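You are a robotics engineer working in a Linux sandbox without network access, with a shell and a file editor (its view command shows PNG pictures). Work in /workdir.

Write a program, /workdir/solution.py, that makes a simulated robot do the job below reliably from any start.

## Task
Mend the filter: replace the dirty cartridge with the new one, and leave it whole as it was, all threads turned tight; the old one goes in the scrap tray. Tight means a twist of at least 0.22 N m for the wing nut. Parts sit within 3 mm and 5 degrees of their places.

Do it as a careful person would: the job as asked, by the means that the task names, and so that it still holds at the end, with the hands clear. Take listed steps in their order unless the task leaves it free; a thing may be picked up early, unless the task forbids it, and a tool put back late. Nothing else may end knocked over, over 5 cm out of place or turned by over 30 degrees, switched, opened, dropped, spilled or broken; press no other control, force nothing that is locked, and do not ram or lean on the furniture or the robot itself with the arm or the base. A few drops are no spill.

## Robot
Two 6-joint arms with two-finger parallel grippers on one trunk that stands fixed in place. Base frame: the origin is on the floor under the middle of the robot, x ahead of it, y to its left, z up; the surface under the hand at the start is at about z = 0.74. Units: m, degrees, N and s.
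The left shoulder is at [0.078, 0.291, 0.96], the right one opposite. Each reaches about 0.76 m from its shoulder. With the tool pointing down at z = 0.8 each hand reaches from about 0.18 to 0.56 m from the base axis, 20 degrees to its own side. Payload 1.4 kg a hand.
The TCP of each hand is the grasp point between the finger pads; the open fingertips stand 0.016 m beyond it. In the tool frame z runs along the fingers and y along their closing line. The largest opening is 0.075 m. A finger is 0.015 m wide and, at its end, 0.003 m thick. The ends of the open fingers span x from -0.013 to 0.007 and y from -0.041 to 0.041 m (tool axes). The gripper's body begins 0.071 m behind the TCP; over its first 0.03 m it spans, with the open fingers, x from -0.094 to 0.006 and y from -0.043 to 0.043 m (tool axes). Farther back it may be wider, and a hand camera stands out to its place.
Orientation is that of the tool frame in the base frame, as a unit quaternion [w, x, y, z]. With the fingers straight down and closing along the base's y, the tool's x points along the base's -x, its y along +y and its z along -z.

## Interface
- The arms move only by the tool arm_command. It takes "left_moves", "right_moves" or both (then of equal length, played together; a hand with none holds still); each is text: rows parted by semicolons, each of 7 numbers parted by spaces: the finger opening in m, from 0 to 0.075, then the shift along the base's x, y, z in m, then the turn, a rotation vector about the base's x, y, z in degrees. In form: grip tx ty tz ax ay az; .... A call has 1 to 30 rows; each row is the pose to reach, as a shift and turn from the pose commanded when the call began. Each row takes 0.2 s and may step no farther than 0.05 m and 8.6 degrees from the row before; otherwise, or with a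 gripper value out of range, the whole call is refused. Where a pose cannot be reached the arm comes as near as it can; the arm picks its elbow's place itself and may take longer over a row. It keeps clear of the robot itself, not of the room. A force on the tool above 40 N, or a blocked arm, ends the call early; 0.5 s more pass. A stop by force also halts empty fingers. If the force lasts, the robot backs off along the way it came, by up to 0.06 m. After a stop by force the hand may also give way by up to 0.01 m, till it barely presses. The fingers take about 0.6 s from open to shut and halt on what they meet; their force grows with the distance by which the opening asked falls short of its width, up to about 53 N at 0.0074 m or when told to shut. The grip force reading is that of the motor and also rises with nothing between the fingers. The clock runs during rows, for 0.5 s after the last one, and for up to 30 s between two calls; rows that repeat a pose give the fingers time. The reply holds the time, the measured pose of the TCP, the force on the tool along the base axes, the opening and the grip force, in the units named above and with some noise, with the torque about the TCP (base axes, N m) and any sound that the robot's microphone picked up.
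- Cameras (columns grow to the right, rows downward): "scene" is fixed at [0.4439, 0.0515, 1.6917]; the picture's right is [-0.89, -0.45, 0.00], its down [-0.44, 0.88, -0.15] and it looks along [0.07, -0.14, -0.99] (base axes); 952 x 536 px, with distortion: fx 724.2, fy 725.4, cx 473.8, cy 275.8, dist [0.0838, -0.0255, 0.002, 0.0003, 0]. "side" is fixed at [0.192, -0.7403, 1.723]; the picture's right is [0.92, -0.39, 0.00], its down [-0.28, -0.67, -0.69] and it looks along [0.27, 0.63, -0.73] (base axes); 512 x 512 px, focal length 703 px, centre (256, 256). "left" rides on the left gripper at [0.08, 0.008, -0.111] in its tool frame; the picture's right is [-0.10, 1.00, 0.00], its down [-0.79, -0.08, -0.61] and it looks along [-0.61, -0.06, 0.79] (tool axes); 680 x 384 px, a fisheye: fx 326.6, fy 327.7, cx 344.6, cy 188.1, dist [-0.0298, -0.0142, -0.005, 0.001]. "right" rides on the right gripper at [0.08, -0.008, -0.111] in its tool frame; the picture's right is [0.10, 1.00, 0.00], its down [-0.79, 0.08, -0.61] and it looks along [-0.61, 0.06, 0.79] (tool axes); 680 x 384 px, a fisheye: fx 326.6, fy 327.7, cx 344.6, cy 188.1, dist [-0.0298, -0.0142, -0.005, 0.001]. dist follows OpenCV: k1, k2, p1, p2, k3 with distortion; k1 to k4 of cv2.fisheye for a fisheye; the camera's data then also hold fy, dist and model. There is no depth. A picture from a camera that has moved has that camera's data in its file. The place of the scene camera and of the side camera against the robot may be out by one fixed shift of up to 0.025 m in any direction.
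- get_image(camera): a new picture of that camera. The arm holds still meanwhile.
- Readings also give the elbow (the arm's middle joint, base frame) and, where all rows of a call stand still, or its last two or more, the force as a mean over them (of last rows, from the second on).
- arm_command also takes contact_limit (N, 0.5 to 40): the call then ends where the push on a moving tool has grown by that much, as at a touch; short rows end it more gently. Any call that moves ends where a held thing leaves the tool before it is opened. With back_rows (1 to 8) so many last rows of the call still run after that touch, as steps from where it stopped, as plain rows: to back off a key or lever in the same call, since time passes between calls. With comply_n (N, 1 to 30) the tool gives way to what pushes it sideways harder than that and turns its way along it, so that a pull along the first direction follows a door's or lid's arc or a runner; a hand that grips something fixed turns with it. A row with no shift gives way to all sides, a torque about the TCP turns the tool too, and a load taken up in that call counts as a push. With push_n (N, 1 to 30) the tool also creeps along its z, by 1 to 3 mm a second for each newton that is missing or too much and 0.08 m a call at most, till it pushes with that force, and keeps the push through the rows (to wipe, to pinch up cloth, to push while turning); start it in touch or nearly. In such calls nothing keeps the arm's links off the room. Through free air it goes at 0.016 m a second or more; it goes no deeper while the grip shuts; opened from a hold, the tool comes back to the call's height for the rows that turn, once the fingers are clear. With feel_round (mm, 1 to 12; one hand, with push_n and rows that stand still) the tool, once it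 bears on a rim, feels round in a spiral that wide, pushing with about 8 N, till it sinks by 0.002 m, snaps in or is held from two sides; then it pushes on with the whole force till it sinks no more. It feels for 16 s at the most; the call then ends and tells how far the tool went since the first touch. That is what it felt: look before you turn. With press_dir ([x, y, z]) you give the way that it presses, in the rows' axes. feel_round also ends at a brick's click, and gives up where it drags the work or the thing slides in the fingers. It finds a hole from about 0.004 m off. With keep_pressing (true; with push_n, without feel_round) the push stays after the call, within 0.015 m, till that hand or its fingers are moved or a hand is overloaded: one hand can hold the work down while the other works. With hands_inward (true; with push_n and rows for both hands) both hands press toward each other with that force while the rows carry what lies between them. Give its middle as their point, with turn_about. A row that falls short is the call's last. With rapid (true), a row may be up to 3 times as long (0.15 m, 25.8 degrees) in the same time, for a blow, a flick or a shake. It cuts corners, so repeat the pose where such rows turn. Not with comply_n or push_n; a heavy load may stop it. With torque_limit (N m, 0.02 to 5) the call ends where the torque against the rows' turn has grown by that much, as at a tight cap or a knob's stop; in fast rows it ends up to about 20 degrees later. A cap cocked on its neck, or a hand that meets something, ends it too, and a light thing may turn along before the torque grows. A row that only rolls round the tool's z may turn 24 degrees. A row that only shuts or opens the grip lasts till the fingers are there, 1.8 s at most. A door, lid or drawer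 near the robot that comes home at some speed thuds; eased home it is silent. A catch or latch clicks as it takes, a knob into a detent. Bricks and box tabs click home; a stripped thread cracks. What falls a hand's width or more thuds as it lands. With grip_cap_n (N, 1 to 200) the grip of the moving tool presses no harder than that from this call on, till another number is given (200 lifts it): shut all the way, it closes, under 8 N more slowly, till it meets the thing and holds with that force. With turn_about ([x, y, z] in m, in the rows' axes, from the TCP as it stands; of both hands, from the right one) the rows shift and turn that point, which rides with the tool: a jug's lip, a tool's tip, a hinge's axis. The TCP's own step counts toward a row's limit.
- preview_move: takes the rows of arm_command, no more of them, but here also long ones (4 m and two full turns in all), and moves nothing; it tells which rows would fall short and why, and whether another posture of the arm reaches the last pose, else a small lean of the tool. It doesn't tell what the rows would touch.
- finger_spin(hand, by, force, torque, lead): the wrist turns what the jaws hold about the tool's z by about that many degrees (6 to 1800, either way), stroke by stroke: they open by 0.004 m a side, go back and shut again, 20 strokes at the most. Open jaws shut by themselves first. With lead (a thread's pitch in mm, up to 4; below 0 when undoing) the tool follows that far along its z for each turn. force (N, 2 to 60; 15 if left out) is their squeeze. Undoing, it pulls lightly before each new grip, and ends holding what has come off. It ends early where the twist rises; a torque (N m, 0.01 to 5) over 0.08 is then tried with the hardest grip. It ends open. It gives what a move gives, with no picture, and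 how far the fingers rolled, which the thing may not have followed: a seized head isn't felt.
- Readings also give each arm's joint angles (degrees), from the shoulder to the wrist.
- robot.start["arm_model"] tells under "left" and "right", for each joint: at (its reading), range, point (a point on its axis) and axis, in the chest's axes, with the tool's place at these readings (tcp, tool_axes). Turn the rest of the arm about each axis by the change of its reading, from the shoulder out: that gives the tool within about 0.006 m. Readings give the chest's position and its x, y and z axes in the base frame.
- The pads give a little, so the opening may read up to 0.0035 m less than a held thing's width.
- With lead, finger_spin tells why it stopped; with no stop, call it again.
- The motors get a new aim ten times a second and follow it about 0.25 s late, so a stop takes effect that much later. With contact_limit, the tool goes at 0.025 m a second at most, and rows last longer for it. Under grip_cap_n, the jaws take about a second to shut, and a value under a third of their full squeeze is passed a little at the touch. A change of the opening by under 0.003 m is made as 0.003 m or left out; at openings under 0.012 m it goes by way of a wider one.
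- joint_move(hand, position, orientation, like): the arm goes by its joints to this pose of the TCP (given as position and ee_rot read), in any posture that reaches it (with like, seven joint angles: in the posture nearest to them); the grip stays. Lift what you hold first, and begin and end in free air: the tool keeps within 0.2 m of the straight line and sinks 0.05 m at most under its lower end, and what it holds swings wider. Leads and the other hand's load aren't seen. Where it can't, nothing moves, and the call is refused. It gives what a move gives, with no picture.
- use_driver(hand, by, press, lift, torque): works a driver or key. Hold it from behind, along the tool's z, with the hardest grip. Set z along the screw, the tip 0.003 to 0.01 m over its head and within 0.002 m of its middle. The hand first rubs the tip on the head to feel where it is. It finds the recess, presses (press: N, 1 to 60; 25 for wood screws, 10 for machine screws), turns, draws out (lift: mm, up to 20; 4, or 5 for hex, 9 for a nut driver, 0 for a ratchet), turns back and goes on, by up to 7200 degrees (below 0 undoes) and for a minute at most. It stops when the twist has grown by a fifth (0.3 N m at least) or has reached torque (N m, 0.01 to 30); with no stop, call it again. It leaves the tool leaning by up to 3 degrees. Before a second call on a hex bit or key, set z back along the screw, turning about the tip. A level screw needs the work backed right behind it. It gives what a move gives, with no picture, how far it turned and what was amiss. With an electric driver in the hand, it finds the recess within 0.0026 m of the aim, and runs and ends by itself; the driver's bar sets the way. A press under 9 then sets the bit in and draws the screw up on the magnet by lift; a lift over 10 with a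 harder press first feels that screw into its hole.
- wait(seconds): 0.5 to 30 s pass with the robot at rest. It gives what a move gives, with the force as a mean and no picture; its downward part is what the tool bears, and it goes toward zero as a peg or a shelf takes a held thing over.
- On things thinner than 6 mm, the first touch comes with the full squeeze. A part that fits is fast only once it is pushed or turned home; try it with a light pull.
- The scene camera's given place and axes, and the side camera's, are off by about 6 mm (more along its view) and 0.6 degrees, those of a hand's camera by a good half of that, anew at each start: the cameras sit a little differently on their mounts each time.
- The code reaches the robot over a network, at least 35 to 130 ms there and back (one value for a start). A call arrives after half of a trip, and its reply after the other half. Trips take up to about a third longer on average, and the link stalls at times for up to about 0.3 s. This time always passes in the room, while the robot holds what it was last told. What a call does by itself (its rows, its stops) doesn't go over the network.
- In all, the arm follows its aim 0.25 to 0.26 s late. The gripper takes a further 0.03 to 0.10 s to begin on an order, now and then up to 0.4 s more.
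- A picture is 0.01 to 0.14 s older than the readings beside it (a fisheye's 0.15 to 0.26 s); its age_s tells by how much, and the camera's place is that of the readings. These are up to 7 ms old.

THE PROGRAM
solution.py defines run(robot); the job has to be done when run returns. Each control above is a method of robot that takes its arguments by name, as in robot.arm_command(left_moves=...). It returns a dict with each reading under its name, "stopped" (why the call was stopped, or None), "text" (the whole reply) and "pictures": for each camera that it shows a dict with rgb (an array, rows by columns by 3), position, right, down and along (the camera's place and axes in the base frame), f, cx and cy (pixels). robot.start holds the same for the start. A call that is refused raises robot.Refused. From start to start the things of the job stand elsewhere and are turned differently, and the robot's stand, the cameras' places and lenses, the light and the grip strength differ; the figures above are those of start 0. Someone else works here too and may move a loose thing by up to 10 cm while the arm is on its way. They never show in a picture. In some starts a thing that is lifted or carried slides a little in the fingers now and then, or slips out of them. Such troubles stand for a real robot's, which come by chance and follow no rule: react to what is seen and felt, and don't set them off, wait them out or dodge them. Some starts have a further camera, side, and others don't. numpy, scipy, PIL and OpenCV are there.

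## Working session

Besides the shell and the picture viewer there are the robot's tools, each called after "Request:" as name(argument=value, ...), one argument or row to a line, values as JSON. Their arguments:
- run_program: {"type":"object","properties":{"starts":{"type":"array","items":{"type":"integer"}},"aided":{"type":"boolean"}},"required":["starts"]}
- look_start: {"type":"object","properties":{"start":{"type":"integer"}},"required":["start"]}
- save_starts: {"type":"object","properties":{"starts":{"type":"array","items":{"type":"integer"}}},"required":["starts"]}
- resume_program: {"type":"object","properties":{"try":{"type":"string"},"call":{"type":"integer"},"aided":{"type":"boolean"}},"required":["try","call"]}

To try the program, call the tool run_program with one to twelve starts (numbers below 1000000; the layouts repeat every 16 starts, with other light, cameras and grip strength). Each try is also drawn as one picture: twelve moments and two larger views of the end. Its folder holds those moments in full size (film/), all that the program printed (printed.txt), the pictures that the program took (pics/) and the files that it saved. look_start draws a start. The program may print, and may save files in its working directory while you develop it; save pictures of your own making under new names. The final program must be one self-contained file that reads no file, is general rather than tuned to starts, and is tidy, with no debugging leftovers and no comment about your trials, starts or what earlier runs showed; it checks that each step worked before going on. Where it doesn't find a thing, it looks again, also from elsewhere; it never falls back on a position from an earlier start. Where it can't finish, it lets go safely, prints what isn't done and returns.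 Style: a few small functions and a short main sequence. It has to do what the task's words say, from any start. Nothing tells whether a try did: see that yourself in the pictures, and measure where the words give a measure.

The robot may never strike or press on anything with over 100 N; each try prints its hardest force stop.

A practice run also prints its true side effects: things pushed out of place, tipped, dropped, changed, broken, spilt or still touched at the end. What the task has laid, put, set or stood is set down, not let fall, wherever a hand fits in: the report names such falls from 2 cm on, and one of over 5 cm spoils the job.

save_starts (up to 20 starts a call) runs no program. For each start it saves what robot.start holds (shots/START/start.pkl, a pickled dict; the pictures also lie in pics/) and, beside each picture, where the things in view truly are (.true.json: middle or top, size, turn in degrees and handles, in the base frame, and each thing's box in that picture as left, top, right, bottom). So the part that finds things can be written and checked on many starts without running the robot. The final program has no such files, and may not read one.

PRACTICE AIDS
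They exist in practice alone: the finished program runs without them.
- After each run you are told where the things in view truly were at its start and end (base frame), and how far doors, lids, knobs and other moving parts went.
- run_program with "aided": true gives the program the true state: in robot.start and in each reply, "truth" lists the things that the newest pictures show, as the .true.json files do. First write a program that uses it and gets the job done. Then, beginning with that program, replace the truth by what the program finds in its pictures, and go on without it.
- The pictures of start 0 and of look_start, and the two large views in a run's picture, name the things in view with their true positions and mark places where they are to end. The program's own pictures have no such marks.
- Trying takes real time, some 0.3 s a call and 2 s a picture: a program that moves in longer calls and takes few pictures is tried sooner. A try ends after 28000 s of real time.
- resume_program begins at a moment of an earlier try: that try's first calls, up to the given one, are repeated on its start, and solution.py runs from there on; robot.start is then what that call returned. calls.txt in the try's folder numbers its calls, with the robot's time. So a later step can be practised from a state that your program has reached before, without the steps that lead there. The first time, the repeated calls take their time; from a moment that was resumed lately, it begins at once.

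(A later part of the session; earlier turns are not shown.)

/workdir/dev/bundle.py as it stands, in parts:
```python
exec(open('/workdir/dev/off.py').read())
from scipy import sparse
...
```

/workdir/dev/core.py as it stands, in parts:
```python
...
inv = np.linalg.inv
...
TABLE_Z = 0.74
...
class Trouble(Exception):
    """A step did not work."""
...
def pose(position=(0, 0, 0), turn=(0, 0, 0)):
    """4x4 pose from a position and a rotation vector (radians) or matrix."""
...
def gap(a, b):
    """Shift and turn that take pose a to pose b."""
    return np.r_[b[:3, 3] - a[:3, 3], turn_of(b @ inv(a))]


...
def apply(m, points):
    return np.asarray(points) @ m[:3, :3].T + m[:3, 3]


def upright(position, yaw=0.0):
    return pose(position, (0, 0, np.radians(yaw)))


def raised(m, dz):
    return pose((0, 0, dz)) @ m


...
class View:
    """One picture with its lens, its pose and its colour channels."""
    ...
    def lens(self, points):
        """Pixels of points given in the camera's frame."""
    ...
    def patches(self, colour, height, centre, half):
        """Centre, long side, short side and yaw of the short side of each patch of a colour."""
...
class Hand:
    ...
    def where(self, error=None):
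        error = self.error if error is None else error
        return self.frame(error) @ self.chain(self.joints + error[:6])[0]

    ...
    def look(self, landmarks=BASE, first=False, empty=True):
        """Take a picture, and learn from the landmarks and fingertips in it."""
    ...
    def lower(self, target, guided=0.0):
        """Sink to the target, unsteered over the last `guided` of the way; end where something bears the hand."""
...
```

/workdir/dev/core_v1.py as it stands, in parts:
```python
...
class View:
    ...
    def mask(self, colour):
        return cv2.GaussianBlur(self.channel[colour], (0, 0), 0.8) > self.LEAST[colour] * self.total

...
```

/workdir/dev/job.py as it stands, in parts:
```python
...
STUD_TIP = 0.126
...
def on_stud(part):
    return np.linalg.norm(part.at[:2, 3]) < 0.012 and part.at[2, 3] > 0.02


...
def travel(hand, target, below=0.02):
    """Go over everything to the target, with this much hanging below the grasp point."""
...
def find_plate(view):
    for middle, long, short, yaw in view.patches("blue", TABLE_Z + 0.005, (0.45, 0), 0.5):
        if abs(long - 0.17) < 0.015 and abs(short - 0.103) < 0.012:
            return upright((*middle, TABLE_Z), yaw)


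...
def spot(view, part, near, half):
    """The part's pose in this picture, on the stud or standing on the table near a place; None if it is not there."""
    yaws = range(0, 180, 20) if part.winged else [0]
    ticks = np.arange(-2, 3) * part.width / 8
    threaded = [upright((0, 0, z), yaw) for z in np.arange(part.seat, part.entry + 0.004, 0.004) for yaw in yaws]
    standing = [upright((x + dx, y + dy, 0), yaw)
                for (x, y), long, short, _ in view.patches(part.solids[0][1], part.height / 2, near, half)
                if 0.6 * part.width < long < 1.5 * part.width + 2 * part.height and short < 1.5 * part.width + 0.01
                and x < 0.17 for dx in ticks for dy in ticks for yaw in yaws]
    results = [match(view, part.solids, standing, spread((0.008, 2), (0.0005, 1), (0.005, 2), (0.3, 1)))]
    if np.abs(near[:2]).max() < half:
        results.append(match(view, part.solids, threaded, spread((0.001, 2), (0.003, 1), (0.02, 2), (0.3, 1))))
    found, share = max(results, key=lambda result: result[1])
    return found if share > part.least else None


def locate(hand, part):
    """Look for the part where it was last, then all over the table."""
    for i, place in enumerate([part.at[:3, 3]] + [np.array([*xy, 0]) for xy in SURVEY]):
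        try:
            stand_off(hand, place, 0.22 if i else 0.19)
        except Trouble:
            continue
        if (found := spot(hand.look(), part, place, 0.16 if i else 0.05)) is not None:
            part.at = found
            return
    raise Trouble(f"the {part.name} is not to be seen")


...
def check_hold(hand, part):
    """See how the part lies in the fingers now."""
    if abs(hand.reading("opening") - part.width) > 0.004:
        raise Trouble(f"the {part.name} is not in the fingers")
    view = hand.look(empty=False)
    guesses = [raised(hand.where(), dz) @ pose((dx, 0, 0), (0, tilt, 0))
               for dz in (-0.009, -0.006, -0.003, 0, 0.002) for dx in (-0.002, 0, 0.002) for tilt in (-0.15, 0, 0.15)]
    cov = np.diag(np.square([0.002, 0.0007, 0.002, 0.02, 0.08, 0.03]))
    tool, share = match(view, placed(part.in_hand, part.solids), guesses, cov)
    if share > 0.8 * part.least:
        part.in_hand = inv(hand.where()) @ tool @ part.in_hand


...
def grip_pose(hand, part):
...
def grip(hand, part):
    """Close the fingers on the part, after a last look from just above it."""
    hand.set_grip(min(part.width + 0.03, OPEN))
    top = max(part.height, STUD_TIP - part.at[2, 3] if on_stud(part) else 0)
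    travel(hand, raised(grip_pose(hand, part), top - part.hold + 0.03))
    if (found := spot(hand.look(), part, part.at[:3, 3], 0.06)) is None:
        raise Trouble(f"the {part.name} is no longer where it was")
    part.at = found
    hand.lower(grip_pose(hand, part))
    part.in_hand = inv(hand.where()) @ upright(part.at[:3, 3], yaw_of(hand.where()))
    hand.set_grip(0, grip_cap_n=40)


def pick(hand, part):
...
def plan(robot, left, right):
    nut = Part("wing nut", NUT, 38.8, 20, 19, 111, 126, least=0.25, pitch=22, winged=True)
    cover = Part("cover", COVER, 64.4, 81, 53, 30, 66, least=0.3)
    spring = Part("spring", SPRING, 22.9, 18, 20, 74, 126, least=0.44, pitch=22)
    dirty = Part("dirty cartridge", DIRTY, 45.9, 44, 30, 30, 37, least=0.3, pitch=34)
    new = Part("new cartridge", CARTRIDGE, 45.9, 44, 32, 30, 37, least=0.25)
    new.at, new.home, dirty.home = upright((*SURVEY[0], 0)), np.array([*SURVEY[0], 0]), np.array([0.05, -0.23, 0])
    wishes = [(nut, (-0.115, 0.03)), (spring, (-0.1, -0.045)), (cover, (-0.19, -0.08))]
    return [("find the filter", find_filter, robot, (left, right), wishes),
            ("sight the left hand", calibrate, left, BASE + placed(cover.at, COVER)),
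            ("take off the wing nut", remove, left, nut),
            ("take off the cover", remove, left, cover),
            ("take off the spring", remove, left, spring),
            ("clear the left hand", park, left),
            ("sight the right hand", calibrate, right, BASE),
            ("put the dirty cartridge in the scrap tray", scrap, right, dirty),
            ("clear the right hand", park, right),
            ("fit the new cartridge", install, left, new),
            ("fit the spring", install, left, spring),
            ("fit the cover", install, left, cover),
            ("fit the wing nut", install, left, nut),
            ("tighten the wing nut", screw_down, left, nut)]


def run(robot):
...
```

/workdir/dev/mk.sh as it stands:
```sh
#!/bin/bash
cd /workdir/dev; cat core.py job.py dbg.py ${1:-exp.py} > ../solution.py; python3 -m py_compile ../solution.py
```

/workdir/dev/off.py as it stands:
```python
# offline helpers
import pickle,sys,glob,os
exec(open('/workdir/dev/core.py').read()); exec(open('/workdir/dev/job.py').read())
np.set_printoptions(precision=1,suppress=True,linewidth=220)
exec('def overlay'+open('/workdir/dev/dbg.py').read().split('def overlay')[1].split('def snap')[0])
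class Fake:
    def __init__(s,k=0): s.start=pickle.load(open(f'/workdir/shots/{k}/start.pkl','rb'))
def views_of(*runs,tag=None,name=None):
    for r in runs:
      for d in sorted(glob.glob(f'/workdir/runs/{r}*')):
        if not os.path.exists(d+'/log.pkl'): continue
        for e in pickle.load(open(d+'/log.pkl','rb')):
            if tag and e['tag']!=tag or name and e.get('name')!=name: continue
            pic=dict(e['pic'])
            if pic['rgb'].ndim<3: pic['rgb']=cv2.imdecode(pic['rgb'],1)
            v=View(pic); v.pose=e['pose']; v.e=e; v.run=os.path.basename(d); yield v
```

```bash
cd /workdir; grep -v "\] nut wing" runs/014_start3/printed.txt | cut -c1-260; grep "\] nut wing" runs/014_start3/printed.txt | cut -c1-200 | head -20
```

```text
STEP 0 find the filter call 0 t 0
  site [491.  90. 740.] -0.0 [('wing nut', array([-116.,   30.])), ('spring', array([-100.,  -46.])), ('cover', array([-190.,  -80.]))]
STEP 1 sight the left hand call 6 t 4
  calibrated [ 0.2  0.   0.8  2.5  0.9 -1.7] [  3.4 -13.8   4. ] [ 0.1 -0.2 -0.5] [-0.8 -1.8  0.7] [-0.3  0.1 -0. ] 0.55
STEP 2 take off the wing nut call 20 t 15
  [23] spot wing nut [  0.2  -0.2 110.7] yaw 1 tilt 0.4 share [0.0, 0.31] marks 0.42 true [0.0, 0.0, 121.0, -90.0, 0] err [ 0.2 -0.2 -0.3] 
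     stroke 1 lead 6 False  open 16.8 F[-3.   1.5 -1.1] Tz -0.08
     stroke 1 lead 6 True  open 38.6 F[ 2.2 -0.8 -0.5] Tz -0.10
  [204] hold wing nut [ -0.1  -0.8 142.3] yaw 44 tilt 0.4 share [0.6] marks 0.21 true [-1.0, 0.0, 154.0, -46.0, 1] err [ 0.9 -0.9 -1.7] moved [-0.4 -1.3 -0.4  0.4 -0.3  0.5] open 38.6 F[-1.   1.1 -1.7] Tz 0.00
  [207] hold wing nut [-113.6   29.1   43.3] yaw -27 tilt 0.9 share [0.63] marks 0.29 true [-113.0, 30.0, 54.0, -118.0, 0] err [-0.8 -0.9 -0.7] moved [ 0.3  0.  -0.5 -0.  -0.3 -0.1] open 38.6 F[-0.2 -0.6  1. ] Tz 0.01
  [229] let go wing nut at [-117.    30.4    0.6]
  [233] spot wing nut [-115.7   31.2   -0. ] yaw 152 tilt 0.0 share [0.61] marks 0.49 true [-116.0, 32.0, 10.0, -118.0, 0] err [ 0.3 -0.8 -0. ] 
STEP 3 take off the cover call 233 t 205
  [236] spot cover [-0.3 -0.2 30.1] yaw -2 tilt 0.4 share [0.24, 0.65] marks 0.56 true [0.0, 0.0, 70.0, -90.0, 0] err [-0.4 -0.4  0.6] 
  [240] spot cover [-0.4 -0.6 30.1] yaw 4 tilt 0.4 share [0.16, 0.42] marks 0.24 true [0.0, 0.0, 70.0, -90.0, 0] err [-0.7 -0.5  0.6] 
  [280] hold cover [ -2.3   0.9 145.7] yaw -25 tilt 1.5 share [0.58] marks 0.13 true [-2.0, 1.0, 187.0, -90.0, 0] err [ 0.5 -0.8 -0.8] moved [ 0.3  0.3 -0.9 -0.5  1.5  0.6] open 64.4 F[-0.8  0.3 -3. ] Tz 0.02
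  [283] hold cover [-193.5  -74.6   38.6] yaw -49 tilt 0.2 share [0.56] marks 0.45 true [-192.0, -74.0, 79.0, -114.0, 0] err [-1.6 -0.5  0.1] moved [-0.4  0.1 -0.2 -0.1 -1.3 -0.2] open 64.4 F[ 0.7  0.4 -0.5] Tz -0.02
  [306] let go cover at [-190.5  -80.     0.7]
  [310] spot cover [-189.7  -79.9   -0.3] yaw -5 tilt 0.1 share [0.66] marks 0.55 true [-189.0, -80.0, 40.0, -115.0, 0] err [-0.7  0.1  0.2] 
STEP 4 take off the spring call 310 t 249
  [313] spot spring [-0.6 -0.  74.1] yaw -2 tilt 1.0 share [0.0, 0.56] marks 0.55 true [0.0, 0.0, 83.0, -90.0, 0] err [-0.7  0.   0.1] 
  [317] spot spring [-0.4 -0.1 73.8] yaw -2 tilt 1.5 share [0.0, 0.61] marks 0.34 true [0.0, 0.0, 83.0, -90.0, 0] err [-0.5 -0.  -0.2] 
  [348] hold spring [  2.2  -0.3 143.7] yaw -24 tilt 1.5 share [0.6] marks 0.31 true [1.0, 1.0, 154.0, -92.0, 0] err [ 1.5 -1.4 -1.3] moved [-1.7 -0.3  1.   0.2  1.2 -0.1] open 22.6 F[-1.4  0.6 -1.8] Tz 0.03
  [351] hold spring [-98.7 -44.3  42.7] yaw -36 tilt 1.9 share [0.54] marks 0.47 true [-99.0, -43.0, 53.0, -104.0, 1] err [ 0.1 -1.1 -1.3] moved [ 0.  -0.  -0.1 -0.1 -1.8  0.1] open 22.6 F[-2.7  1.7 -0.2] Tz -0.03
  [375] let go spring at [-97.7 -47.2   0.2]
  [378] spot spring [-98.7 -46.1  -0. ] yaw 0 tilt 0.0 share [0.7] marks 0.54 true [-98.0, -46.0, 9.0, -104.0, 0] err [-0.7 -0.1 -0. ] 
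STEP 5 clear the left hand call 378 t 285
STEP 6 sight the right hand call 380 t 287
  calibrated [ 0.   0.5  0.4 -2.2  1.2 -1. ] [-16.9  -8.5   7.4] [-0.2 -0.2  0.5] [-0.5 -2.3 -5.3] [-0.1 -0.1  0.1] 0.57
STEP 7 put the dirty cartridge in the scrap tray call 394 t 299
  [397] spot dirty cartridge [-0.  -0.5 29.2] yaw -2 tilt 0.3 share [0.25, 0.48] marks 0.59 true [0.0, 0.0, 52.0, -90.0, 0] err [-0.  -0.6 -0.8] 
  [401] spot dirty cartridge [-0.1 -0.2 28.8] yaw -6 tilt 0.4 share [0.19, 0.47] marks 0.24 true [0.0, 0.0, 52.0, -90.0, 0] err [ 0.  -0.2 -1.2] 
  [445] hold dirty cartridge [ -1.3  -1.2 143.2] yaw 42 tilt 0.7 share [0.6] marks 0.16 true [-2.0, -1.0, 170.0, -90.0, 0] err [ 0.8 -0.4 -4.8] moved [ 0.6  0.9 -0.1 -0.5 -0.3  0.6] open 46.0 F[-12.  -10.7  -3.8] Tz 0.03
  [448] tray [  50. -228.    4.] [50.0, -230.0, 16.0, -90.0, 0]
  [451] hold dirty cartridge [  47.8 -225.4   44.8] yaw 19 tilt 0.8 share [0.56] marks 0.42 true [46.0, -225.0, 68.0, -113.0, 1] err [ 2.1 -0.3 -1.2] moved [-0.2 -0.1  0.3  0.2  0.1 -0.2] open 46.0 F[-7.2 -2.2  0.6] Tz -0.06
  [474] let go dirty cartridge at [  50.  -227.8    3.3]
  [478] spot dirty cartridge [  50.3 -228.2   -0.1] yaw 11 tilt 0.0 share [0.69] marks 0.54 true [48.0, -229.0, 26.0, -113.0, 0] err [ 2.3  0.8 -4.1] 
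  [481] tray [  49. -227.    4.] [50.0, -230.0, 16.0, -90.0, 0]
STEP 8 clear the right hand call 481 t 344
STEP 9 fit the new cartridge call 482 t 345
  [485] spot new cartridge None share [0.0] marks 0.56 true [-92.0, 122.0, 22.0, -56.0, 0] 
  [488] spot new cartridge [-92.3 122.4  -0. ] yaw 7 tilt 0.1 share [0.34] marks 0.59 true [-92.0, 122.0, 22.0, -56.0, 0] err [-0.3  0.4 -0. ] 
  [492] spot new cartridge [-92.7 122.6  -0.1] yaw -4 tilt 0.2 share [0.43] marks 0.43 true [-92.0, 122.0, 22.0, -56.0, 0] err [-0.7  0.6 -0.1] 
  [510] hold new cartridge [-95.5 122.6  13.5] yaw -13 tilt 1.3 share [0.38] marks 0.22 true [-93.0, 121.0, 35.0, -56.0, 0] err [-2.   1.4  0.5] moved [ 0.9  0.1 -1.7 -0.3  0.9  0.4] open 46.0 F[-0.2 -0.6 -2. ] Tz -0.01
  [514] hold new cartridge [ -1.6   2.9 145.9] yaw -24 tilt 0.7 share [0.4] marks 0.19 true [-1.0, 2.0, 168.0, -67.0, 0] err [-0.4  0.8 -0.1] moved [ 0.4  0.1 -0.4 -0.1  0.3  0.1] open 46.0 F[-3.3  2.3 -0.5] Tz 0.00
  [541] hold new cartridge [ 2.3 -2.5 56.6] yaw -25 tilt 0.6 share [0.38] marks 0.32 true [2.0, -2.0, 79.0, -68.0, 1] err [ 0.1 -0.3 -0.4] moved [-0.4 -0.   0.5 -0.  -0.1 -0.1] open 46.0 F[-6.5  2.   0. ] Tz 0.05
  [558] hold new cartridge [ 0. -0. 30.] yaw -25 tilt 0.1 share [0.29] marks 0.39 true [0.0, 0.0, 52.0, -68.0, 1] err [ 0. -0. -0.] moved [ 0.3  0.  -0.4 -0.1  0.1  0. ] open 46.0 F[-0.6 -0.4  4.8] Tz -0.02
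  [564] let go new cartridge at [-0.1 -0.6 31.1]
  [568] spot new cartridge [ 0.2 -0.1 30.1] yaw -0 tilt 0.3 share [0.16, 0.35] marks 0.61 true [0.0, 0.0, 52.0, -68.0, 0] err [ 0.  -0.1  0.1] 
STEP 10 fit the spring call 568 t 393
  [571] spot spring [-98.9 -46.1  -0. ] yaw -2 tilt 0.0 share [0.64] marks 0.58 true [-98.0, -46.0, 9.0, -104.0, 0] err [-0.9 -0.1 -0. ] 
  [575] spot spring [-98.9 -46.1  -0. ] yaw -0 tilt 0.0 share [0.64] marks 0.47 true [-98.0, -46.0, 9.0, -104.0, 0] err [-1.  -0.1 -0. ] 
  [590] hold spring [-98.1 -48.1  13.4] yaw -37 tilt 1.2 share [0.64] marks 0.39 true [-99.0, -47.0, 23.0, -104.0, 0] err [ 0.8 -0.9 -0.6] moved [-2.  -0.1  0.3  0.3 -1.6 -0.1] open 22.6 F[ 2.7 -1.9 -1.5] Tz -0.01
  [594] hold spring [ -2.7  -2.6 148.3] yaw -25 tilt 2.6 share [0.59] marks 0.35 true [-4.0, -2.0, 159.0, -94.0, 1] err [ 1.7 -0.7 -1.7] moved [ 0.4 -0.1 -0.3  0.4  2.5 -0.3] open 22.6 F[-4.   1.4 -1.5] Tz -0.03
  [626] hold spring [ 2.1 -0.8 73. ] yaw -25 tilt 0.9 share [0.51] marks 0.40 true [0.0, 0.0, 83.0, -93.0, 2] err [ 2.  -0.7 -1. ] moved [-0.2 -0.   0.3 -0.  -0.6  0.2] open 22.6 F[ 1.8 -0.8  5.2] Tz -0.01
  [631] let go spring at [ 2.  -1.1 74. ]
  [635] spot spring [ 0.6 -0.1 74.2] yaw -3 tilt 0.3 share [0.0, 0.47] marks 0.54 true [0.0, 0.0, 83.0, -93.0, 0] err [ 0.5 -0.1  0.2] 
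STEP 11 fit the cover call 635 t 432
  [637] spot cover [-189.9  -79.6   -0.2] yaw 2 tilt 0.1 share [0.65] marks 0.54 true [-189.0, -80.0, 40.0, -115.0, 0] err [-0.9  0.4  0.3] 
  [641] spot cover [-190.3  -78.9    0.1] yaw -11 tilt 0.1 share [0.49] marks 0.48 true [-189.0, -80.0, 40.0, -115.0, 0] err [-1.3  1.2  0.6] 
  [664] hold cover [-197.1  -71.4    8. ] yaw -49 tilt 2.2 share [0.6] marks 0.44 true [-195.0, -73.0, 49.0, -115.0, 2] err [-1.1  0.3 -0.6] moved [-0.3 -0.4 -0.8 -0.2  0.4 -0.2] open 64.4 F[-0.2 -0.7 -2.7] Tz 0.03
  [668] hold cover [ -5.8   1.6 141.5] yaw -25 tilt 1.6 share [0.62] marks 0.14 true [-5.0, 1.0, 183.0, -91.0, 1] err [ 0.2  0.1 -1. ] moved [ 0.1 -0.1  0.2 -0.1  0.7 -0.2] open 64.4 F[-3.3  1.  -3. ] Tz -0.03
  [685] hold cover [ 0.3  1.5 86.8] yaw -25 tilt 0.6 share [0.58] marks 0.23 true [0.0, 2.0, 128.0, -91.0, 1] err [-0.1 -0.2 -0.7] moved [-0.1  0.  -0.  -0.  -0.6 -0. ] open 64.4 F[-0.6  0.2 -0.6] Tz 0.00
  [700] hold cover [ 2.1 -0.1 60.7] yaw -25 tilt 0.6 share [0.55] marks 0.30 true [2.0, 0.0, 101.0, -90.0, 1] err [-0.3  0.   0.2] moved [-0.1  0.1  0.  -0.1 -0.2 -0. ] open 64.4 F[1.  0.7 2.2] Tz -0.03
  [705] hold cover [-0.4  0.2 77.6] yaw -25 tilt 0.4 share [0.56] marks 0.27 true [0.0, 0.0, 118.0, -91.0, 0] err [-0.2  0.2  0.1] moved [ 0.1 -0.   0.   0.   0.3 -0. ] open 64.4 F[-1.   0.6 -1.9] Tz -0.02
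  [724] hold cover [ 0.1  0.1 29.8] yaw -25 tilt 0.2 share [0.54] marks 0.34 true [0.0, 0.0, 70.0, -91.0, 0] err [ 0.2 -0.1  0.3] moved [ 0.3  0.1 -0.2 -0.2  0.3 -0.1] open 64.4 F[ 0.1 -1.   3.9] Tz 0.01
  [732] let go cover at [ 0.1  0.3 30.5]
  [736] spot cover [-0.2  0.1 30. ] yaw 0 tilt 0.2 share [0.25, 0.66] marks 0.59 true [0.0, 0.0, 70.0, -91.0, 0] err [-0.1  0.2  0.5] 
STEP 12 fit the wing nut call 736 t 490
  [739] spot wing nut [-116.   32.   -0.] yaw 152 tilt 0.0 share [0.63] marks 0.49 true [-116.0, 32.0, 10.0, -118.0, 0] err [ 0. -0. -0.] 
  [743] spot wing nut [-116.2   32.1   -0.2] yaw 152 tilt 0.0 share [0.65] marks 0.41 true [-116.0, 32.0, 10.0, -118.0, 0] err [-0.2  0.2 -0.2] 
  [758] hold wing nut [-116.1   31.8   12.5] yaw -28 tilt 1.0 share [0.55] marks 0.33 true [-116.0, 32.0, 23.0, -118.0, 1] err [-0.2 -0.  -0.5] moved [ 2.  -0.3 -0.8  0.4 -0.5 -0.6] open 38.6 F[-5.1  1.  -0.4] Tz 0.06
  [762] hold wing nut [ -3.   -1.2 147.5] yaw 24 tilt 0.4 share [0.6] marks 0.31 true [-3.0, -2.0, 158.0, -66.0, 1] err [-0.1  0.8 -0.5] moved [-0.7 -0.1  1.  -0.2 -0.4  0.1] open 38.6 F[-3.5  1.8 -0.7] Tz -0.03
  [779] hold wing nut [  0.4   0.4 117.5] yaw 25 tilt 1.2 share [0.56] marks 0.36 true [0.0, 0.0, 129.0, -65.0, 0] err [ 0.3  0.2 -1.5] moved [-0.3  0.   0.3 -0.1 -1.4 -0. ] open 38.6 F[ 2.6 -2.   4.6] Tz 0.01
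  [785] let go wing nut at [ -1.4  -1.8 117.6]
  [787] spot wing nut [  0.2  -0.6 116.9] yaw 95 tilt 0.5 share [0.0, 0.49] marks 0.39 true [0.0, 0.0, 128.0, -175.0, 0] err [ 0.2 -0.5 -1.1] 
STEP 13 tighten the wing nut call 787 t 523
     # 946 arm_command ['stopped in row 3 (left hand): the torque grew by the amount asked; the commanded pose is now the measured one']
     stroke -1 lead 0 True stopped in row 3 (left hand): the torque grew by the amount  open 38.6 F[-2.1  1.5 -1.1] Tz -0.09
     # 954 arm_command ['stopped in row 7 (left hand): the torque grew by the amount asked; the commanded pose is now the measured one']
     stroke -1 lead 6 True stopped in row 7 (left hand): the torque grew by the amount  open 38.6 F[-0.4  0.9 -0.6] Tz -0.05
     # 960 arm_command ['stopped in row 3 (left hand): the torque grew by the amount asked; the commanded pose is now the measured one']
     stroke -1 lead 6 True stopped in row 3 (left hand): the torque grew by the amount  open 38.6 F[0.  0.1 0.7] Tz -0.06
END 967 t 700
  [26] nut wing nut [  0.    0.  110.3] yaw 179 tilt 0.0 share [0.34] marks 0.27 true [0.0, 0.0, 121.0, -90.0, 0] err [ 0.   0.  -0.7] 
  [33] nut wing nut [  0.    0.  110.7] yaw 136 tilt 0.0 share [0.45] marks 0.27 true [0.0, 0.0, 121.0, 45.0, 0] err [ 0.   0.  -0.3] 
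  [39] nut wing nut [  0.    0.  111.1] yaw 165 tilt 0.0 share [0.47] marks 0.43 true [0.0, 0.0, 122.0, 75.0, 0] err [ 0.   0.  -0.9] 
  [53] nut wing nut [  0.    0.  111.3] yaw 135 tilt 0.0 share [0.44] marks 0.25 true [0.0, 0.0, 122.0, -136.0, 0] err [ 0.   0.  -0.7] 
  [67] nut wing nut [  0.    0.  111.8] yaw 135 tilt 0.0 share [0.44] marks 0.27 true [0.0, 0.0, 123.0, 44.0, 0] err [ 0.   0.  -1.2] 
  [81] nut wing nut [  0.    0.  112.5] yaw 135 tilt 0.0 share [0.45] marks 0.26 true [0.0, 0.0, 123.0, -136.0, 0] err [ 0.   0.  -0.5] 
  [95] nut wing nut [  0.    0.  113.3] yaw 135 tilt 0.0 share [0.44] marks 0.27 true [0.0, 0.0, 124.0, 43.0, 0] err [ 0.   0.  -0.7] 
  [107] nut wing nut [  0.   0. 114.] yaw 135 tilt 0.0 share [0.48] marks 0.27 true [0.0, 0.0, 125.0, -136.0, 0] err [ 0.  0. -1.] 
  [122] nut wing nut [  0.    0.  114.6] yaw 134 tilt 0.0 share [0.52] marks 0.26 true [0.0, 0.0, 125.0, 43.0, 0] err [ 0.   0.  -0.4] 
  [134] nut wing nut [  0.    0.  115.4] yaw 135 tilt 0.0 share [0.53] marks 0.27 true [0.0, 0.0, 126.0, -137.0, 0] err [ 0.   0.  -0.6] 
  [150] nut wing nut [  0.    0.  115.9] yaw 134 tilt 0.0 share [0.57] marks 0.27 true [0.0, 0.0, 126.0, 43.0, 0] err [ 0.   0.  -0.1] 
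  [164] nut wing nut [  0.    0.  116.5] yaw 134 tilt 0.0 share [0.54] marks 0.27 true [0.0, 0.0, 127.0, -137.0, 0] err [ 0.   0.  -0.5] 
  [180] nut wing nut [  0.    0.  117.2] yaw 135 tilt 0.0 share [0.55] marks 0.27 true [0.0, 0.0, 128.0, 43.0, 0] err [ 0.   0.  -0.8] 
  [194] nut wing nut [  0.    0.  117.8] yaw 135 tilt 0.0 share [0.58] marks 0.27 true [0.0, 0.0, 128.0, -137.0, 0] err [ 0.   0.  -0.2] 
  [797] nut wing nut [  0.    0.  117.1] yaw -5 tilt 0.0 share [0.62] marks 0.40 true [0.0, 0.0, 128.0, 86.0, 0] err [ 0.   0.  -0.9] 
  [810] nut wing nut [  0.    0.  116.6] yaw -4 tilt 0.0 share [0.58] marks 0.40 true [0.0, 0.0, 127.0, -93.0, 0] err [ 0.   0.  -0.4] 
  [823] nut wing nut [  0.   0. 116.] yaw -4 tilt 0.0 share [0.58] marks 0.41 true [0.0, 0.0, 127.0, 87.0, 0] err [ 0.  0. -1.] 
  [837] nut wing nut [  0.    0.  115.4] yaw 175 tilt 0.0 share [0.57] marks 0.41 true [0.0, 0.0, 126.0, -94.0, 0] err [ 0.   0.  -0.6] 
  [849] nut wing nut [  0.    0.  114.8] yaw -4 tilt 0.0 share [0.56] marks 0.40 true [0.0, 0.0, 125.0, 87.0, 0] err [ 0.   0.  -0.2] 
  [862] nut wing nut [  0.    0.  114.1] yaw 176 tilt 0.0 share [0.52] marks 0.41 true [0.0, 0.0, 125.0, -94.0, 0] err [ 0.   0.  -0.9] 
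```

```bash
cd /workdir; ls runs/014_start2/pics | head; cat > /tmp/t.py <<'E'
exec(open('/workdir/dev/off.py').read())
import json
def load(f):
    d=json.load(open(f[:-4]+'.json')); d['rgb']=cv2.imread(f)[...,::-1].copy(); return d
f=sorted(glob.glob('/workdir/runs/014_start2/pics/*scene.png'))[-1]
print(f,json.load(open(f[:-4]+'.json')))
v=View(load(f))
print([(m,round(l,3),round(s,3),round(y)) for m,l,s,y in v.patches('blue',0.745,(0.45,0),0.5) if l>0.05])
im=cv2.imread(f); o=im.copy(); o[v.mask['blue']]=(255,0,255); cv2.imwrite('/tmp/m.png',np.vstack([im,o]))
E
python3 /tmp/t.py
```

```text
000_left.json
000_left.png
000_right.json
000_right.png
000_scene.json
000_scene.png
000_side.json
000_side.png
006_scene.json
006_scene.png
/workdir/runs/014_start2/pics/006_scene.png {'position': [0.5032, -0.1629, 1.7189], 'right': [0.9671, 0.2543, 0.0], 'down': [0.2482, -0.9442, -0.2166], 'along': [-0.0551, 0.2095, -0.9763], 'f': 694.8, 'cx': 473.8, 'cy': 275.8, 'fy': 695.9, 'dist': [0.0838, -0.0255, 0.002, 0.0003, 0], 'model': 'radial', 'age_s': 0.076}
[(array([ 0.8, -0.1]), 0.16, 0.095, 13), (array([ 0.9, -0.1]), 0.115, 0.081, 12), (array([ 0.8, -0.1]), 0.062, 0.012, 3), (array([ 0.9, -0. ]), 0.137, 0.117, -77), (array([ 0.8, -0. ]), 0.1, 0.062, -75), (array([0.5, 0.1]), 0.168, 0.102, 0), (array([0.8, 0.1]), 0.126, 0.108, -79), (array([0.9, 0.1]), 0.127, 0.114, 8), (array([0.7, 0.2]), 0.118, 0.097, 10), (array([0.8, 0.2]), 0.173, 0.113, -64)]
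```

```bash
cd /workdir; cat > /tmp/t.py <<'E'
exec(open('/workdir/dev/off.py').read())
ims=[]
for v in views_of('014',name='spring'):
    e=v.e; at=e['at']
    uv=v.lens(apply(inv(v.pose),apply(at,[0,0,0.009]))); d=np.linalg.norm(at[:3,3]-v.pose[:3,3]); r=int(0.024/d*326)
    x,y=uv.round().astype(int); 
    im=np.clip(v.rgb*1.25,0,255).astype(np.uint8); im=np.pad(im,((99,99),(99,99),(0,0)))[y-r+99:y+r+99,x-r+99:x+r+99]
    im=cv2.resize(im,(260,260),interpolation=cv2.INTER_CUBIC)[...,::-1].copy(); cv2.putText(im,f"{v.run[-2:]} {e['n']}",(3,14),0,0.5,(0,255,255),1); ims.append(im)
while len(ims)%7: ims.append(ims[0]*0)
cv2.imwrite('/tmp/m.png',np.vstack([np.hstack(ims[i:i+7]) for i in range(0,len(ims),7)]))
E
python3 /tmp/t.py
```

```text
(no output)
```

View /tmp/m.png

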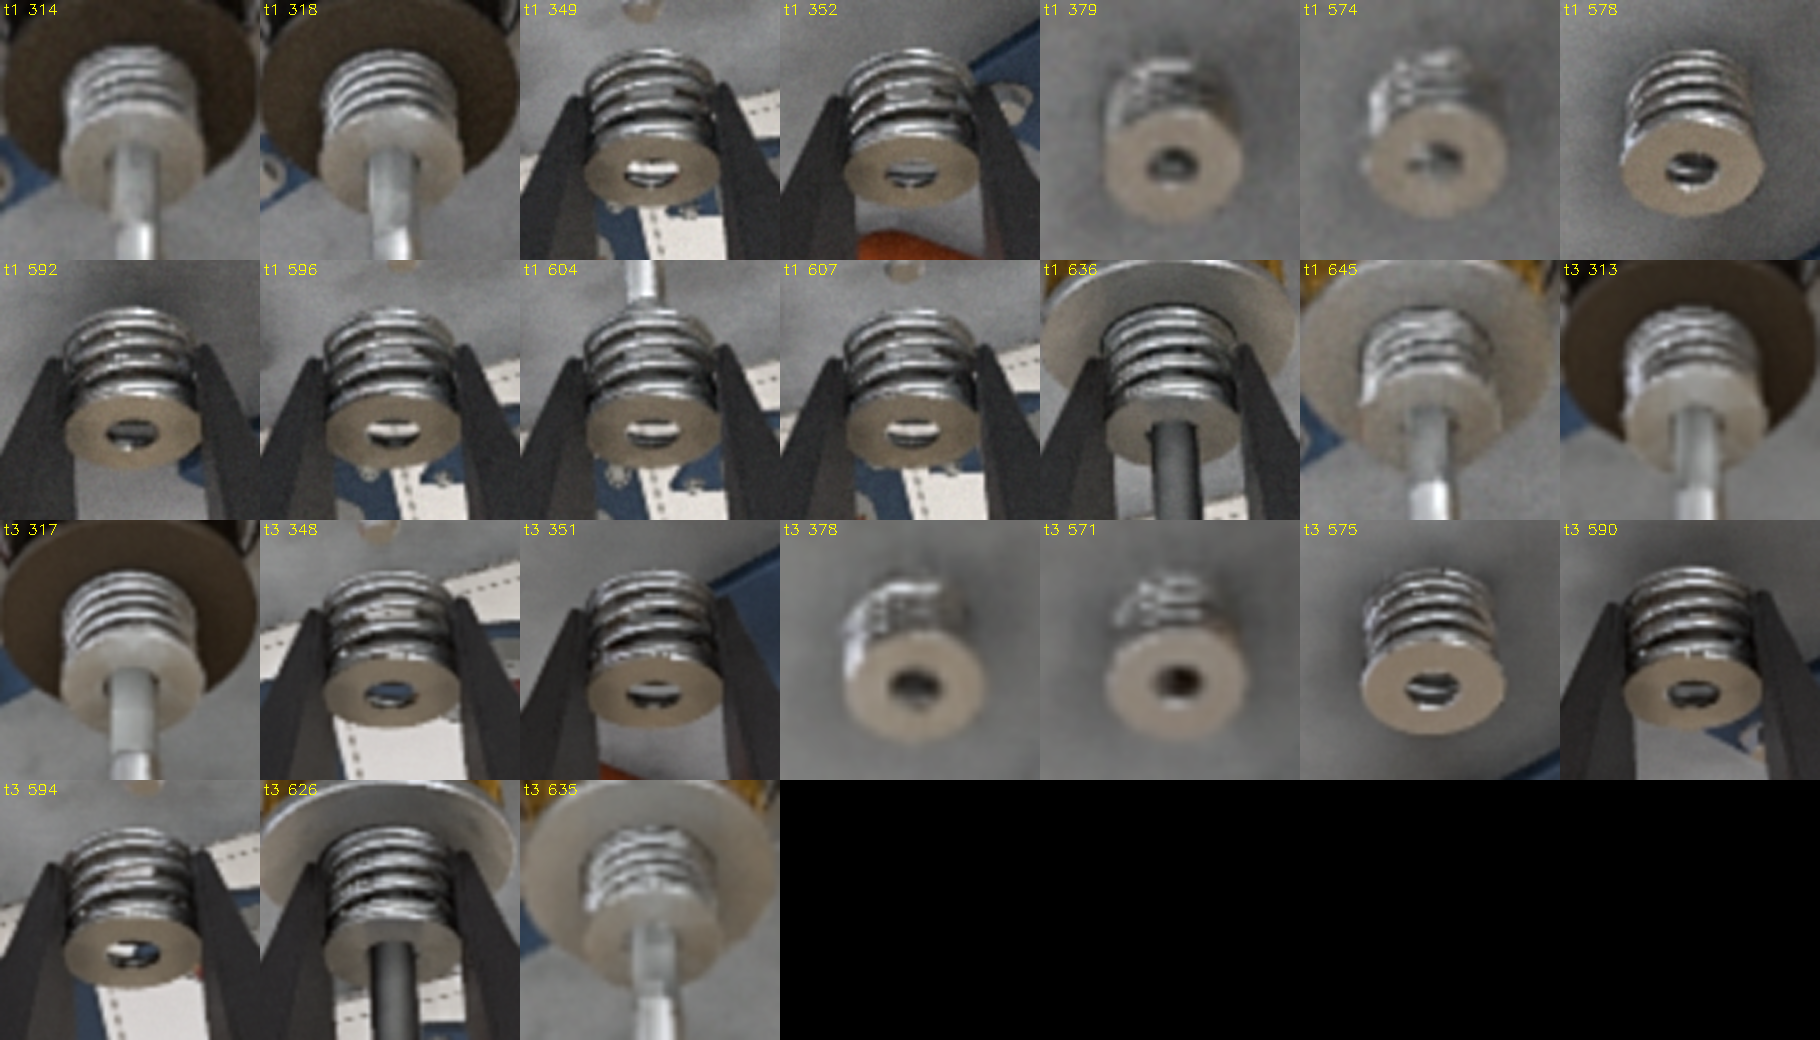

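```bash
cd /workdir/dev; python3 - <<'E'
s=open('job.py').read()
s=s.replace('''    for middle, long, short, yaw in view.patches("blue", TABLE_Z + 0.005, (0.45, 0), 0.5):
        if abs(long - 0.17) < 0.015 and abs(short - 0.103) < 0.012:
            return upright((*middle, TABLE_Z), yaw)
''','''    """The filter's frame: the nearest blue patch of its plate's size within reach."""
    plates = [upright((*middle, TABLE_Z), yaw)
              for middle, long, short, yaw in view.patches("blue", TABLE_Z + 0.005, (0.45, 0), 0.5)
              if abs(long - 0.17) < 0.015 and abs(short - 0.103) < 0.012 and np.linalg.norm(middle) < 0.68]
    return min(plates, key=lambda plate: plate[0, 3], default=None)
''')
s=s.replace('''    found, share = max(results, key=lambda result: result[1])
    return found if share > part.least else None
''','''    found, share = max(((m, share + 0.1 * (np.linalg.norm(gap(m, part.at)[:3]) < 0.01))
                        for m, share in results if m is not None), key=lambda result: result[1], default=(None, 0))
    return found if share > part.least else None
''')
s=s.replace('''    top = max(part.height, STUD_TIP - part.at[2, 3] if on_stud(part) else 0)
    travel(hand, raised(grip_pose(hand, part), top - part.hold + 0.03))
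    if (found := spot(hand.look(), part, part.at[:3, 3], 0.06)) is None:
        raise Trouble(f"the {part.name} is no longer where it was")
    part.at = found
    hand.lower(grip_pose(hand, part))
''','''    top = max(part.height, STUD_TIP - part.at[2, 3] if on_stud(part) else 0)
    travel(hand, raised(grip_pose(hand, part), top - part.hold + 0.03))
    found = spot(hand.look(), part, part.at[:3, 3], 0.06)
    if found is None or np.linalg.norm(gap(found, part.at)[:3]) > 0.006:
        raise Trouble(f"the {part.name} is no longer where it was")
    part.at = found
    hand.lower(grip_pose(hand, part))
    if gap(grip_pose(hand, part), hand.where())[2] > 0.004:
        raise Trouble(f"the fingers do not get down beside the {part.name}")
''')
s=s.replace("111, 126, least=0.25","111, 126, least=0.3").replace("30, 66, least=0.3)","30, 66, least=0.35)").replace("least=0.44","least=0.46").replace("30, 37, least=0.3, pitch=34","30, 37, least=0.4, pitch=34").replace("30, 37, least=0.25","30, 37, least=0.27")
s=s.replace("if share > 0.8 * part.least:","if share > 0.7 * part.least:")
s=s.replace('''        if (found := spot(hand.look(), part, place, 0.16 if i else 0.05)) is not None:''','''        if (found := spot(hand.look(), part, place, 0.16)) is not None:''')
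open('job.py','w').write(s)
E
./mk.sh
```

```text
(no output)
```

Request:
run_program(
  starts=[2,4,5,6,7,8,9,10,11,12,13,14],
  aided=true,
)

```text
start 2: the program ran to its end; ended at 1430 s after 986 calls; force stops 0; side effects: none; picture: runs/015_start2/film.png
truly, at the start (base frame, m): new cartridge middle [0.437, 0.225, 0.762], turned -118.0 degrees; finned filter cover middle [0.5, 0.05, 0.81], turned -90.0 degrees; wing nut middle [0.5, 0.05, 0.861], turned -90.0 degrees; scrap top [0.55, -0.18, 0.744], turned -90.0 degrees; front sprocket middle [0.28, 0.17, 0.748], turned -78.0 degrees; smallest silver gear middle [0.34, 0.29, 0.749], turned -94.0 degrees; scrap tray middle [0.55, -0.18, 0.756], turned -90.0 degrees
truly, at the end (base frame, m): new cartridge middle [0.5, 0.05, 0.792], turned -135.0 degrees; finned filter cover middle [0.5, 0.05, 0.81], turned -89.0 degrees; wing nut middle [0.5, 0.05, 0.861], turned -92.0 degrees; dirty cartridge middle [0.551, -0.179, 0.766], turned -113.0 degrees; scrap top [0.55, -0.18, 0.744], turned -90.0 degrees; smallest silver gear middle [0.34, 0.29, 0.749], turned -94.0 degrees; front sprocket middle [0.28, 0.17, 0.748], turned -78.0 degrees; scrap tray middle [0.55, -0.18, 0.756], turned -90.0 degrees
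54] marks 0.39 true [0.0, -0.0, 127.0, 82.0, 0] err [ 0.  0. -1.] 
  [836] nut wing nut [  0.    0.  115.6] yaw 170 tilt 0.0 share [0.52] marks 0.37 true [0.0, -0.0, 126.0, -99.0, 0] err [ 0.   0.  -0.4] 
  [852] nut wing nut [  0.   0. 115.] yaw 171 tilt 0.0 share [0.53] marks 0.38 true [0.0, -0.0, 125.0, 82.0, 0] err [ 0.  0. -0.] 
  [869] nut wing nut [  0.    0.  114.2] yaw 171 tilt 0.0 share [0.52] marks 0.39 true [0.0, -0.0, 125.0, -98.0, 0] err [ 0.   0.  -0.8] 
  [884] nut wing nut [  0.    0.  113.5] yaw -9 tilt 0.0 share [0.47] marks 0.40 true [0.0, -0.0, 124.0, 82.0, 0] err [ 0.   0.  -0.5] 
  [900] nut wing nut [  0.    0.  112.9] yaw -8 tilt 0.0 share [0.48] marks 0.39 true [0.0, -0.0, 123.0, -98.0, 0] err [ 0.   0.  -0.1] 
  [915] nut wing nut [  0.    0.  112.4] yaw -9 tilt 0.0 share [0.46] marks 0.39 true [0.0, -0.0, 123.0, 81.0, 0] err [ 0.   0.  -0.6] 
  [929] nut wing nut [  0.    0.  111.7] yaw 171 tilt 0.0 share [0.46] marks 0.40 true [0.0, -0.0, 122.0, -98.0, 0] err [ 0.   0.  -0.3] 
  [945] nut wing nut [  0.   0. 111.] yaw 170 tilt 0.0 share [0.43] marks 0.40 true [0.0, -0.0, 122.0, 81.0, 0] err [ 0.  0. -1.] 
  [961] nut wing nut [  0.    0.  110.5] yaw 15 tilt 0.0 share [0.45] marks 0.40 true [0.0, -0.0, 121.0, -75.0, 0] err [ 0.   0.  -0.5] 
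     # 966 arm_command ['stopped in row 3 (left hand): the torque grew by the amount asked; the commanded pose is now the measured one']
     stroke -1 lead 0 True stopped in row 3 (left hand): the torque grew by the amount  open 38.6 F[-6.7  4.8 -3.1] Tz -0.19
  [969] nut wing nut [  0.    0.  110.3] yaw 11 tilt 0.0 share [0.42] marks 0.39 true [0.0, -0.0, 121.0, -79.0, 0] err [ 0.   0.  -0.7] 
     # 974 arm_command ['stopped in row 10 (left hand): the torque grew by the amount asked; the commanded pose is now the measured one']
     stroke -1 lead 6 True stopped in row 10 (left hand): the torque grew by the amount open 38.4 F[-0.5 -0.2  0.6] Tz 0.00
  [976] nut wing nut [  0.    0.  110.6] yaw -2 tilt 0.0 share [0.44] marks 0.40 true [0.0, -0.0, 121.0, -92.0, 0] err [ 0.   0.  -0.4] 
     # 979 arm_command ['stopped in row 3 (left hand): the torque grew by the amount asked; the commanded pose is now the measured one']
     stroke -1 lead 6 True stopped in row 3 (left hand): the torque grew by the amount  open 38.4 F[-3.4  2.  -0.4] Tz -0.08
  [981] nut wing nut [  0.    0.  110.4] yaw -3 tilt 0.0 share [0.45] marks 0.39 true [0.0, -0.0, 121.0, -92.0, 0] err [ 0.   0.  -0.6] 
END 986 t 907

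start 4: the program ran to its end; ended at 1416 s after 979 calls; force stops 0; side effects: none; picture: runs/015_start4/film.png
truly, at the start (base frame, m): new cartridge middle [0.549, 0.234, 0.762], turned -82.0 degrees; finned filter cover middle [0.5, 0.05, 0.81], turned -90.0 degrees; wing nut middle [0.5, 0.05, 0.861], turned -90.0 degrees; scrap top [0.55, -0.18, 0.744], turned -90.0 degrees; scrap tray middle [0.55, -0.18, 0.756], turned -90.0 degrees; front sprocket middle [0.28, 0.17, 0.748], turned -78.0 degrees; smallest silver gear middle [0.34, 0.29, 0.749], turned -94.0 degrees
truly, at the end (base frame, m): new cartridge middle [0.5, 0.05, 0.792], turned -109.0 degrees; finned filter cover middle [0.5, 0.05, 0.81], turned -93.0 degrees; wing nut middle [0.5, 0.05, 0.861], turned -92.0 degrees; dirty cartridge middle [0.552, -0.179, 0.766], turned -111.0 degrees; scrap top [0.55, -0.18, 0.744], turned -90.0 degrees; smallest silver gear middle [0.34, 0.29, 0.749], turned -94.0 degrees; front sprocket middle [0.28, 0.17, 0.748], turned -78.0 degrees; scrap tray middle [0.55, -0.18, 0.756], turned -90.0 degrees
0.0 share [0.57] marks 0.39 true [0.0, -0.0, 127.0, 81.0, 0] err [ 0.   0.  -0.6] 
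  [843] nut wing nut [  0.    0.  115.7] yaw -8 tilt 0.0 share [0.53] marks 0.39 true [0.0, -0.0, 126.0, -97.0, 0] err [ 0.   0.  -0.3] 
  [856] nut wing nut [  0.    0.  115.2] yaw -10 tilt 0.0 share [0.54] marks 0.38 true [0.0, -0.0, 125.0, 81.0, 0] err [0.  0.  0.2] 
  [869] nut wing nut [  0.    0.  114.4] yaw -10 tilt 0.0 share [0.52] marks 0.40 true [0.0, -0.0, 125.0, -99.0, 0] err [ 0.   0.  -0.6] 
  [884] nut wing nut [  0.    0.  113.9] yaw 170 tilt 0.0 share [0.48] marks 0.39 true [0.0, -0.0, 124.0, 81.0, 0] err [ 0.   0.  -0.1] 
  [898] nut wing nut [  0.    0.  113.2] yaw -10 tilt 0.0 share [0.46] marks 0.40 true [0.0, -0.0, 123.0, -99.0, 0] err [0.  0.  0.2] 
  [912] nut wing nut [  0.    0.  112.7] yaw -8 tilt 0.0 share [0.47] marks 0.40 true [0.0, -0.0, 123.0, 83.0, 0] err [ 0.   0.  -0.3] 
  [925] nut wing nut [  0.   0. 112.] yaw -11 tilt 0.0 share [0.43] marks 0.40 true [0.0, -0.0, 122.0, -99.0, 0] err [0. 0. 0.] 
  [938] nut wing nut [  0.    0.  111.5] yaw -8 tilt 0.0 share [0.43] marks 0.41 true [0.0, -0.0, 122.0, 84.0, 0] err [ 0.   0.  -0.5] 
  [954] nut wing nut [  0.    0.  110.7] yaw 14 tilt 0.0 share [0.41] marks 0.40 true [0.0, -0.0, 121.0, -77.0, 0] err [ 0.   0.  -0.3] 
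     # 959 arm_command ['stopped in row 3 (left hand): the torque grew by the amount asked; the commanded pose is now the measured one']
     stroke -1 lead 0 True stopped in row 3 (left hand): the torque grew by the amount  open 38.6 F[-3.2  1.2 -1.6] Tz -0.08
  [962] nut wing nut [  0.   0. 111.] yaw 9 tilt 0.0 share [0.42] marks 0.42 true [0.0, -0.0, 121.0, -80.0, 0] err [ 0.  0. -0.] 
     # 966 arm_command ['stopped in row 9 (left hand): the torque grew by the amount asked; the commanded pose is now the measured one']
     stroke -1 lead 6 True stopped in row 9 (left hand): the torque grew by the amount  open 38.4 F[ 1.4 -0.4  0.1] Tz -0.21
  [969] nut wing nut [  0.    0.  111.1] yaw 179 tilt 0.0 share [0.42] marks 0.44 true [0.0, -0.0, 121.0, -91.0, 0] err [0.  0.  0.1] 
     # 972 arm_command ['stopped in row 3 (left hand): the torque grew by the amount asked; the commanded pose is now the measured one']
     stroke -1 lead 6 True stopped in row 3 (left hand): the torque grew by the amount  open 38.4 F[ 3.6 -2.1  1.5] Tz 0.00
  [974] nut wing nut [  0.    0.  111.1] yaw 178 tilt 0.0 share [0.4] marks 0.43 true [0.0, -0.0, 121.0, -92.0, 0] err [0.  0.  0.1] 
END 979 t 900

start 5: the program ran to its end; ended at 980 s after 733 calls; force stops 0; side effects: none; picture: runs/015_start5/film.png
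truly, at the start (base frame, m): new cartridge middle [0.454, 0.205, 0.762], turned -119.0 degrees; finned filter cover middle [0.5, 0.05, 0.81], turned -90.0 degrees; wing nut middle [0.5, 0.05, 0.861], turned -90.0 degrees; scrap top [0.55, -0.18, 0.744], turned -90.0 degrees; scrap tray middle [0.55, -0.18, 0.756], turned -90.0 degrees; front sprocket middle [0.28, 0.17, 0.748], turned -78.0 degrees; smallest silver gear middle [0.34, 0.29, 0.749], turned -94.0 degrees
truly, at the end (base frame, m): new cartridge middle [0.5, 0.05, 0.792], turned -132.0 degrees; filter spring middle [0.358, -0.066, 0.749], turned -102.0 degrees; finned filter cover middle [0.311, -0.03, 0.78], turned -114.0 degrees; wing nut middle [0.385, 0.079, 0.75], turned -127.0 degrees; dirty cartridge middle [0.549, -0.176, 0.766], turned -114.0 degrees; scrap top [0.55, -0.18, 0.744], turned -90.0 degrees; smallest silver gear middle [0.34, 0.29, 0.749], turned -94.0 degrees; front sprocket middle [0.28, 0.17, 0.748], turned -78.0 degrees; scrap tray middle [0.55, -0.18, 0.756], turned -90.0 degrees
0, 9.0, -102.0, 0] 
spring: the spring is not to be seen
  [660] spot spring None share [0.31, 0.13] marks 0.58 true [-142.0, -116.0, 9.0, -102.0, 0] 
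  [663] spot spring None share [0.37] marks 0.56 true [-142.0, -116.0, 9.0, -102.0, 0] 
  [665] spot spring None share [0.35, 0.31] marks 0.54 true [-142.0, -116.0, 9.0, -102.0, 0] 
  [668] spot spring None share [0.35, 0.39] marks 0.59 true [-142.0, -116.0, 9.0, -102.0, 0] 
  [671] spot spring None share [0.35, 0.29] marks 0.54 true [-142.0, -116.0, 9.0, -102.0, 0] 
  [674] spot spring None share [0.27] marks 0.38 true [-142.0, -116.0, 9.0, -102.0, 0] 
  [677] spot spring None share [0.33, 0.3] marks 0.56 true [-142.0, -116.0, 9.0, -102.0, 0] 
  [679] spot spring None share [0.38] marks 0.54 true [-142.0, -116.0, 9.0, -102.0, 0] 
spring: the spring is not to be seen
  [683] spot spring None share [0.3, 0.13] marks 0.57 true [-142.0, -116.0, 9.0, -102.0, 0] 
  [685] spot spring None share [0.35] marks 0.57 true [-142.0, -116.0, 9.0, -102.0, 0] 
  [688] spot spring None share [0.37, 0.3] marks 0.55 true [-142.0, -116.0, 9.0, -102.0, 0] 
  [691] spot spring None share [0.32, 0.34] marks 0.58 true [-142.0, -116.0, 9.0, -102.0, 0] 
  [694] spot spring None share [0.37, 0.3] marks 0.54 true [-142.0, -116.0, 9.0, -102.0, 0] 
  [697] spot spring None share [0.22] marks 0.39 true [-142.0, -116.0, 9.0, -102.0, 0] 
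  [700] spot spring None share [0.28, 0.3] marks 0.57 true [-142.0, -116.0, 9.0, -102.0, 0] 
  [703] spot spring None share [0.37] marks 0.54 true [-142.0, -116.0, 9.0, -102.0, 0] 
spring: the spring is not to be seen
  [707] spot spring None share [0.29, 0.12] marks 0.58 true [-142.0, -116.0, 9.0, -102.0, 0] 
  [710] spot spring None share [0.31] marks 0.56 true [-142.0, -116.0, 9.0, -102.0, 0] 
  [713] spot spring None share [0.33, 0.37] marks 0.54 true [-142.0, -116.0, 9.0, -102.0, 0] 
  [716] spot spring None share [0.36, 0.39] marks 0.58 true [-142.0, -116.0, 9.0, -102.0, 0] 
  [719] spot spring None share [0.36, 0.34] marks 0.53 true [-142.0, -116.0, 9.0, -102.0, 0] 
  [722] spot spring None share [0.24] marks 0.37 true [-142.0, -116.0, 9.0, -102.0, 0] 
  [725] spot spring None share [0.34, 0.34] marks 0.58 true [-142.0, -116.0, 9.0, -102.0, 0] 
  [728] spot spring None share [0.39] marks 0.54 true [-142.0, -116.0, 9.0, -102.0, 0] 
spring: the spring is not to be seen
Stopped: the spring could not be moved. Not done: fit the spring; fit the cover; fit the wing nut; tighten the wing nut.
END 733 t 711

start 6: the program ran to its end; ended at 1030 s after 804 calls; force stops 0; side effects: none; picture: runs/015_start6/film.png
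truly, at the start (base frame, m): new cartridge middle [0.488, 0.235, 0.762], turned -104.0 degrees; finned filter cover middle [0.5, 0.05, 0.81], turned -90.0 degrees; wing nut middle [0.5, 0.05, 0.861], turned -90.0 degrees; scrap top [0.55, -0.18, 0.744], turned -90.0 degrees; scrap tray middle [0.55, -0.18, 0.756], turned -90.0 degrees; front sprocket middle [0.28, 0.17, 0.748], turned -78.0 degrees; smallest silver gear middle [0.34, 0.29, 0.749], turned -94.0 degrees
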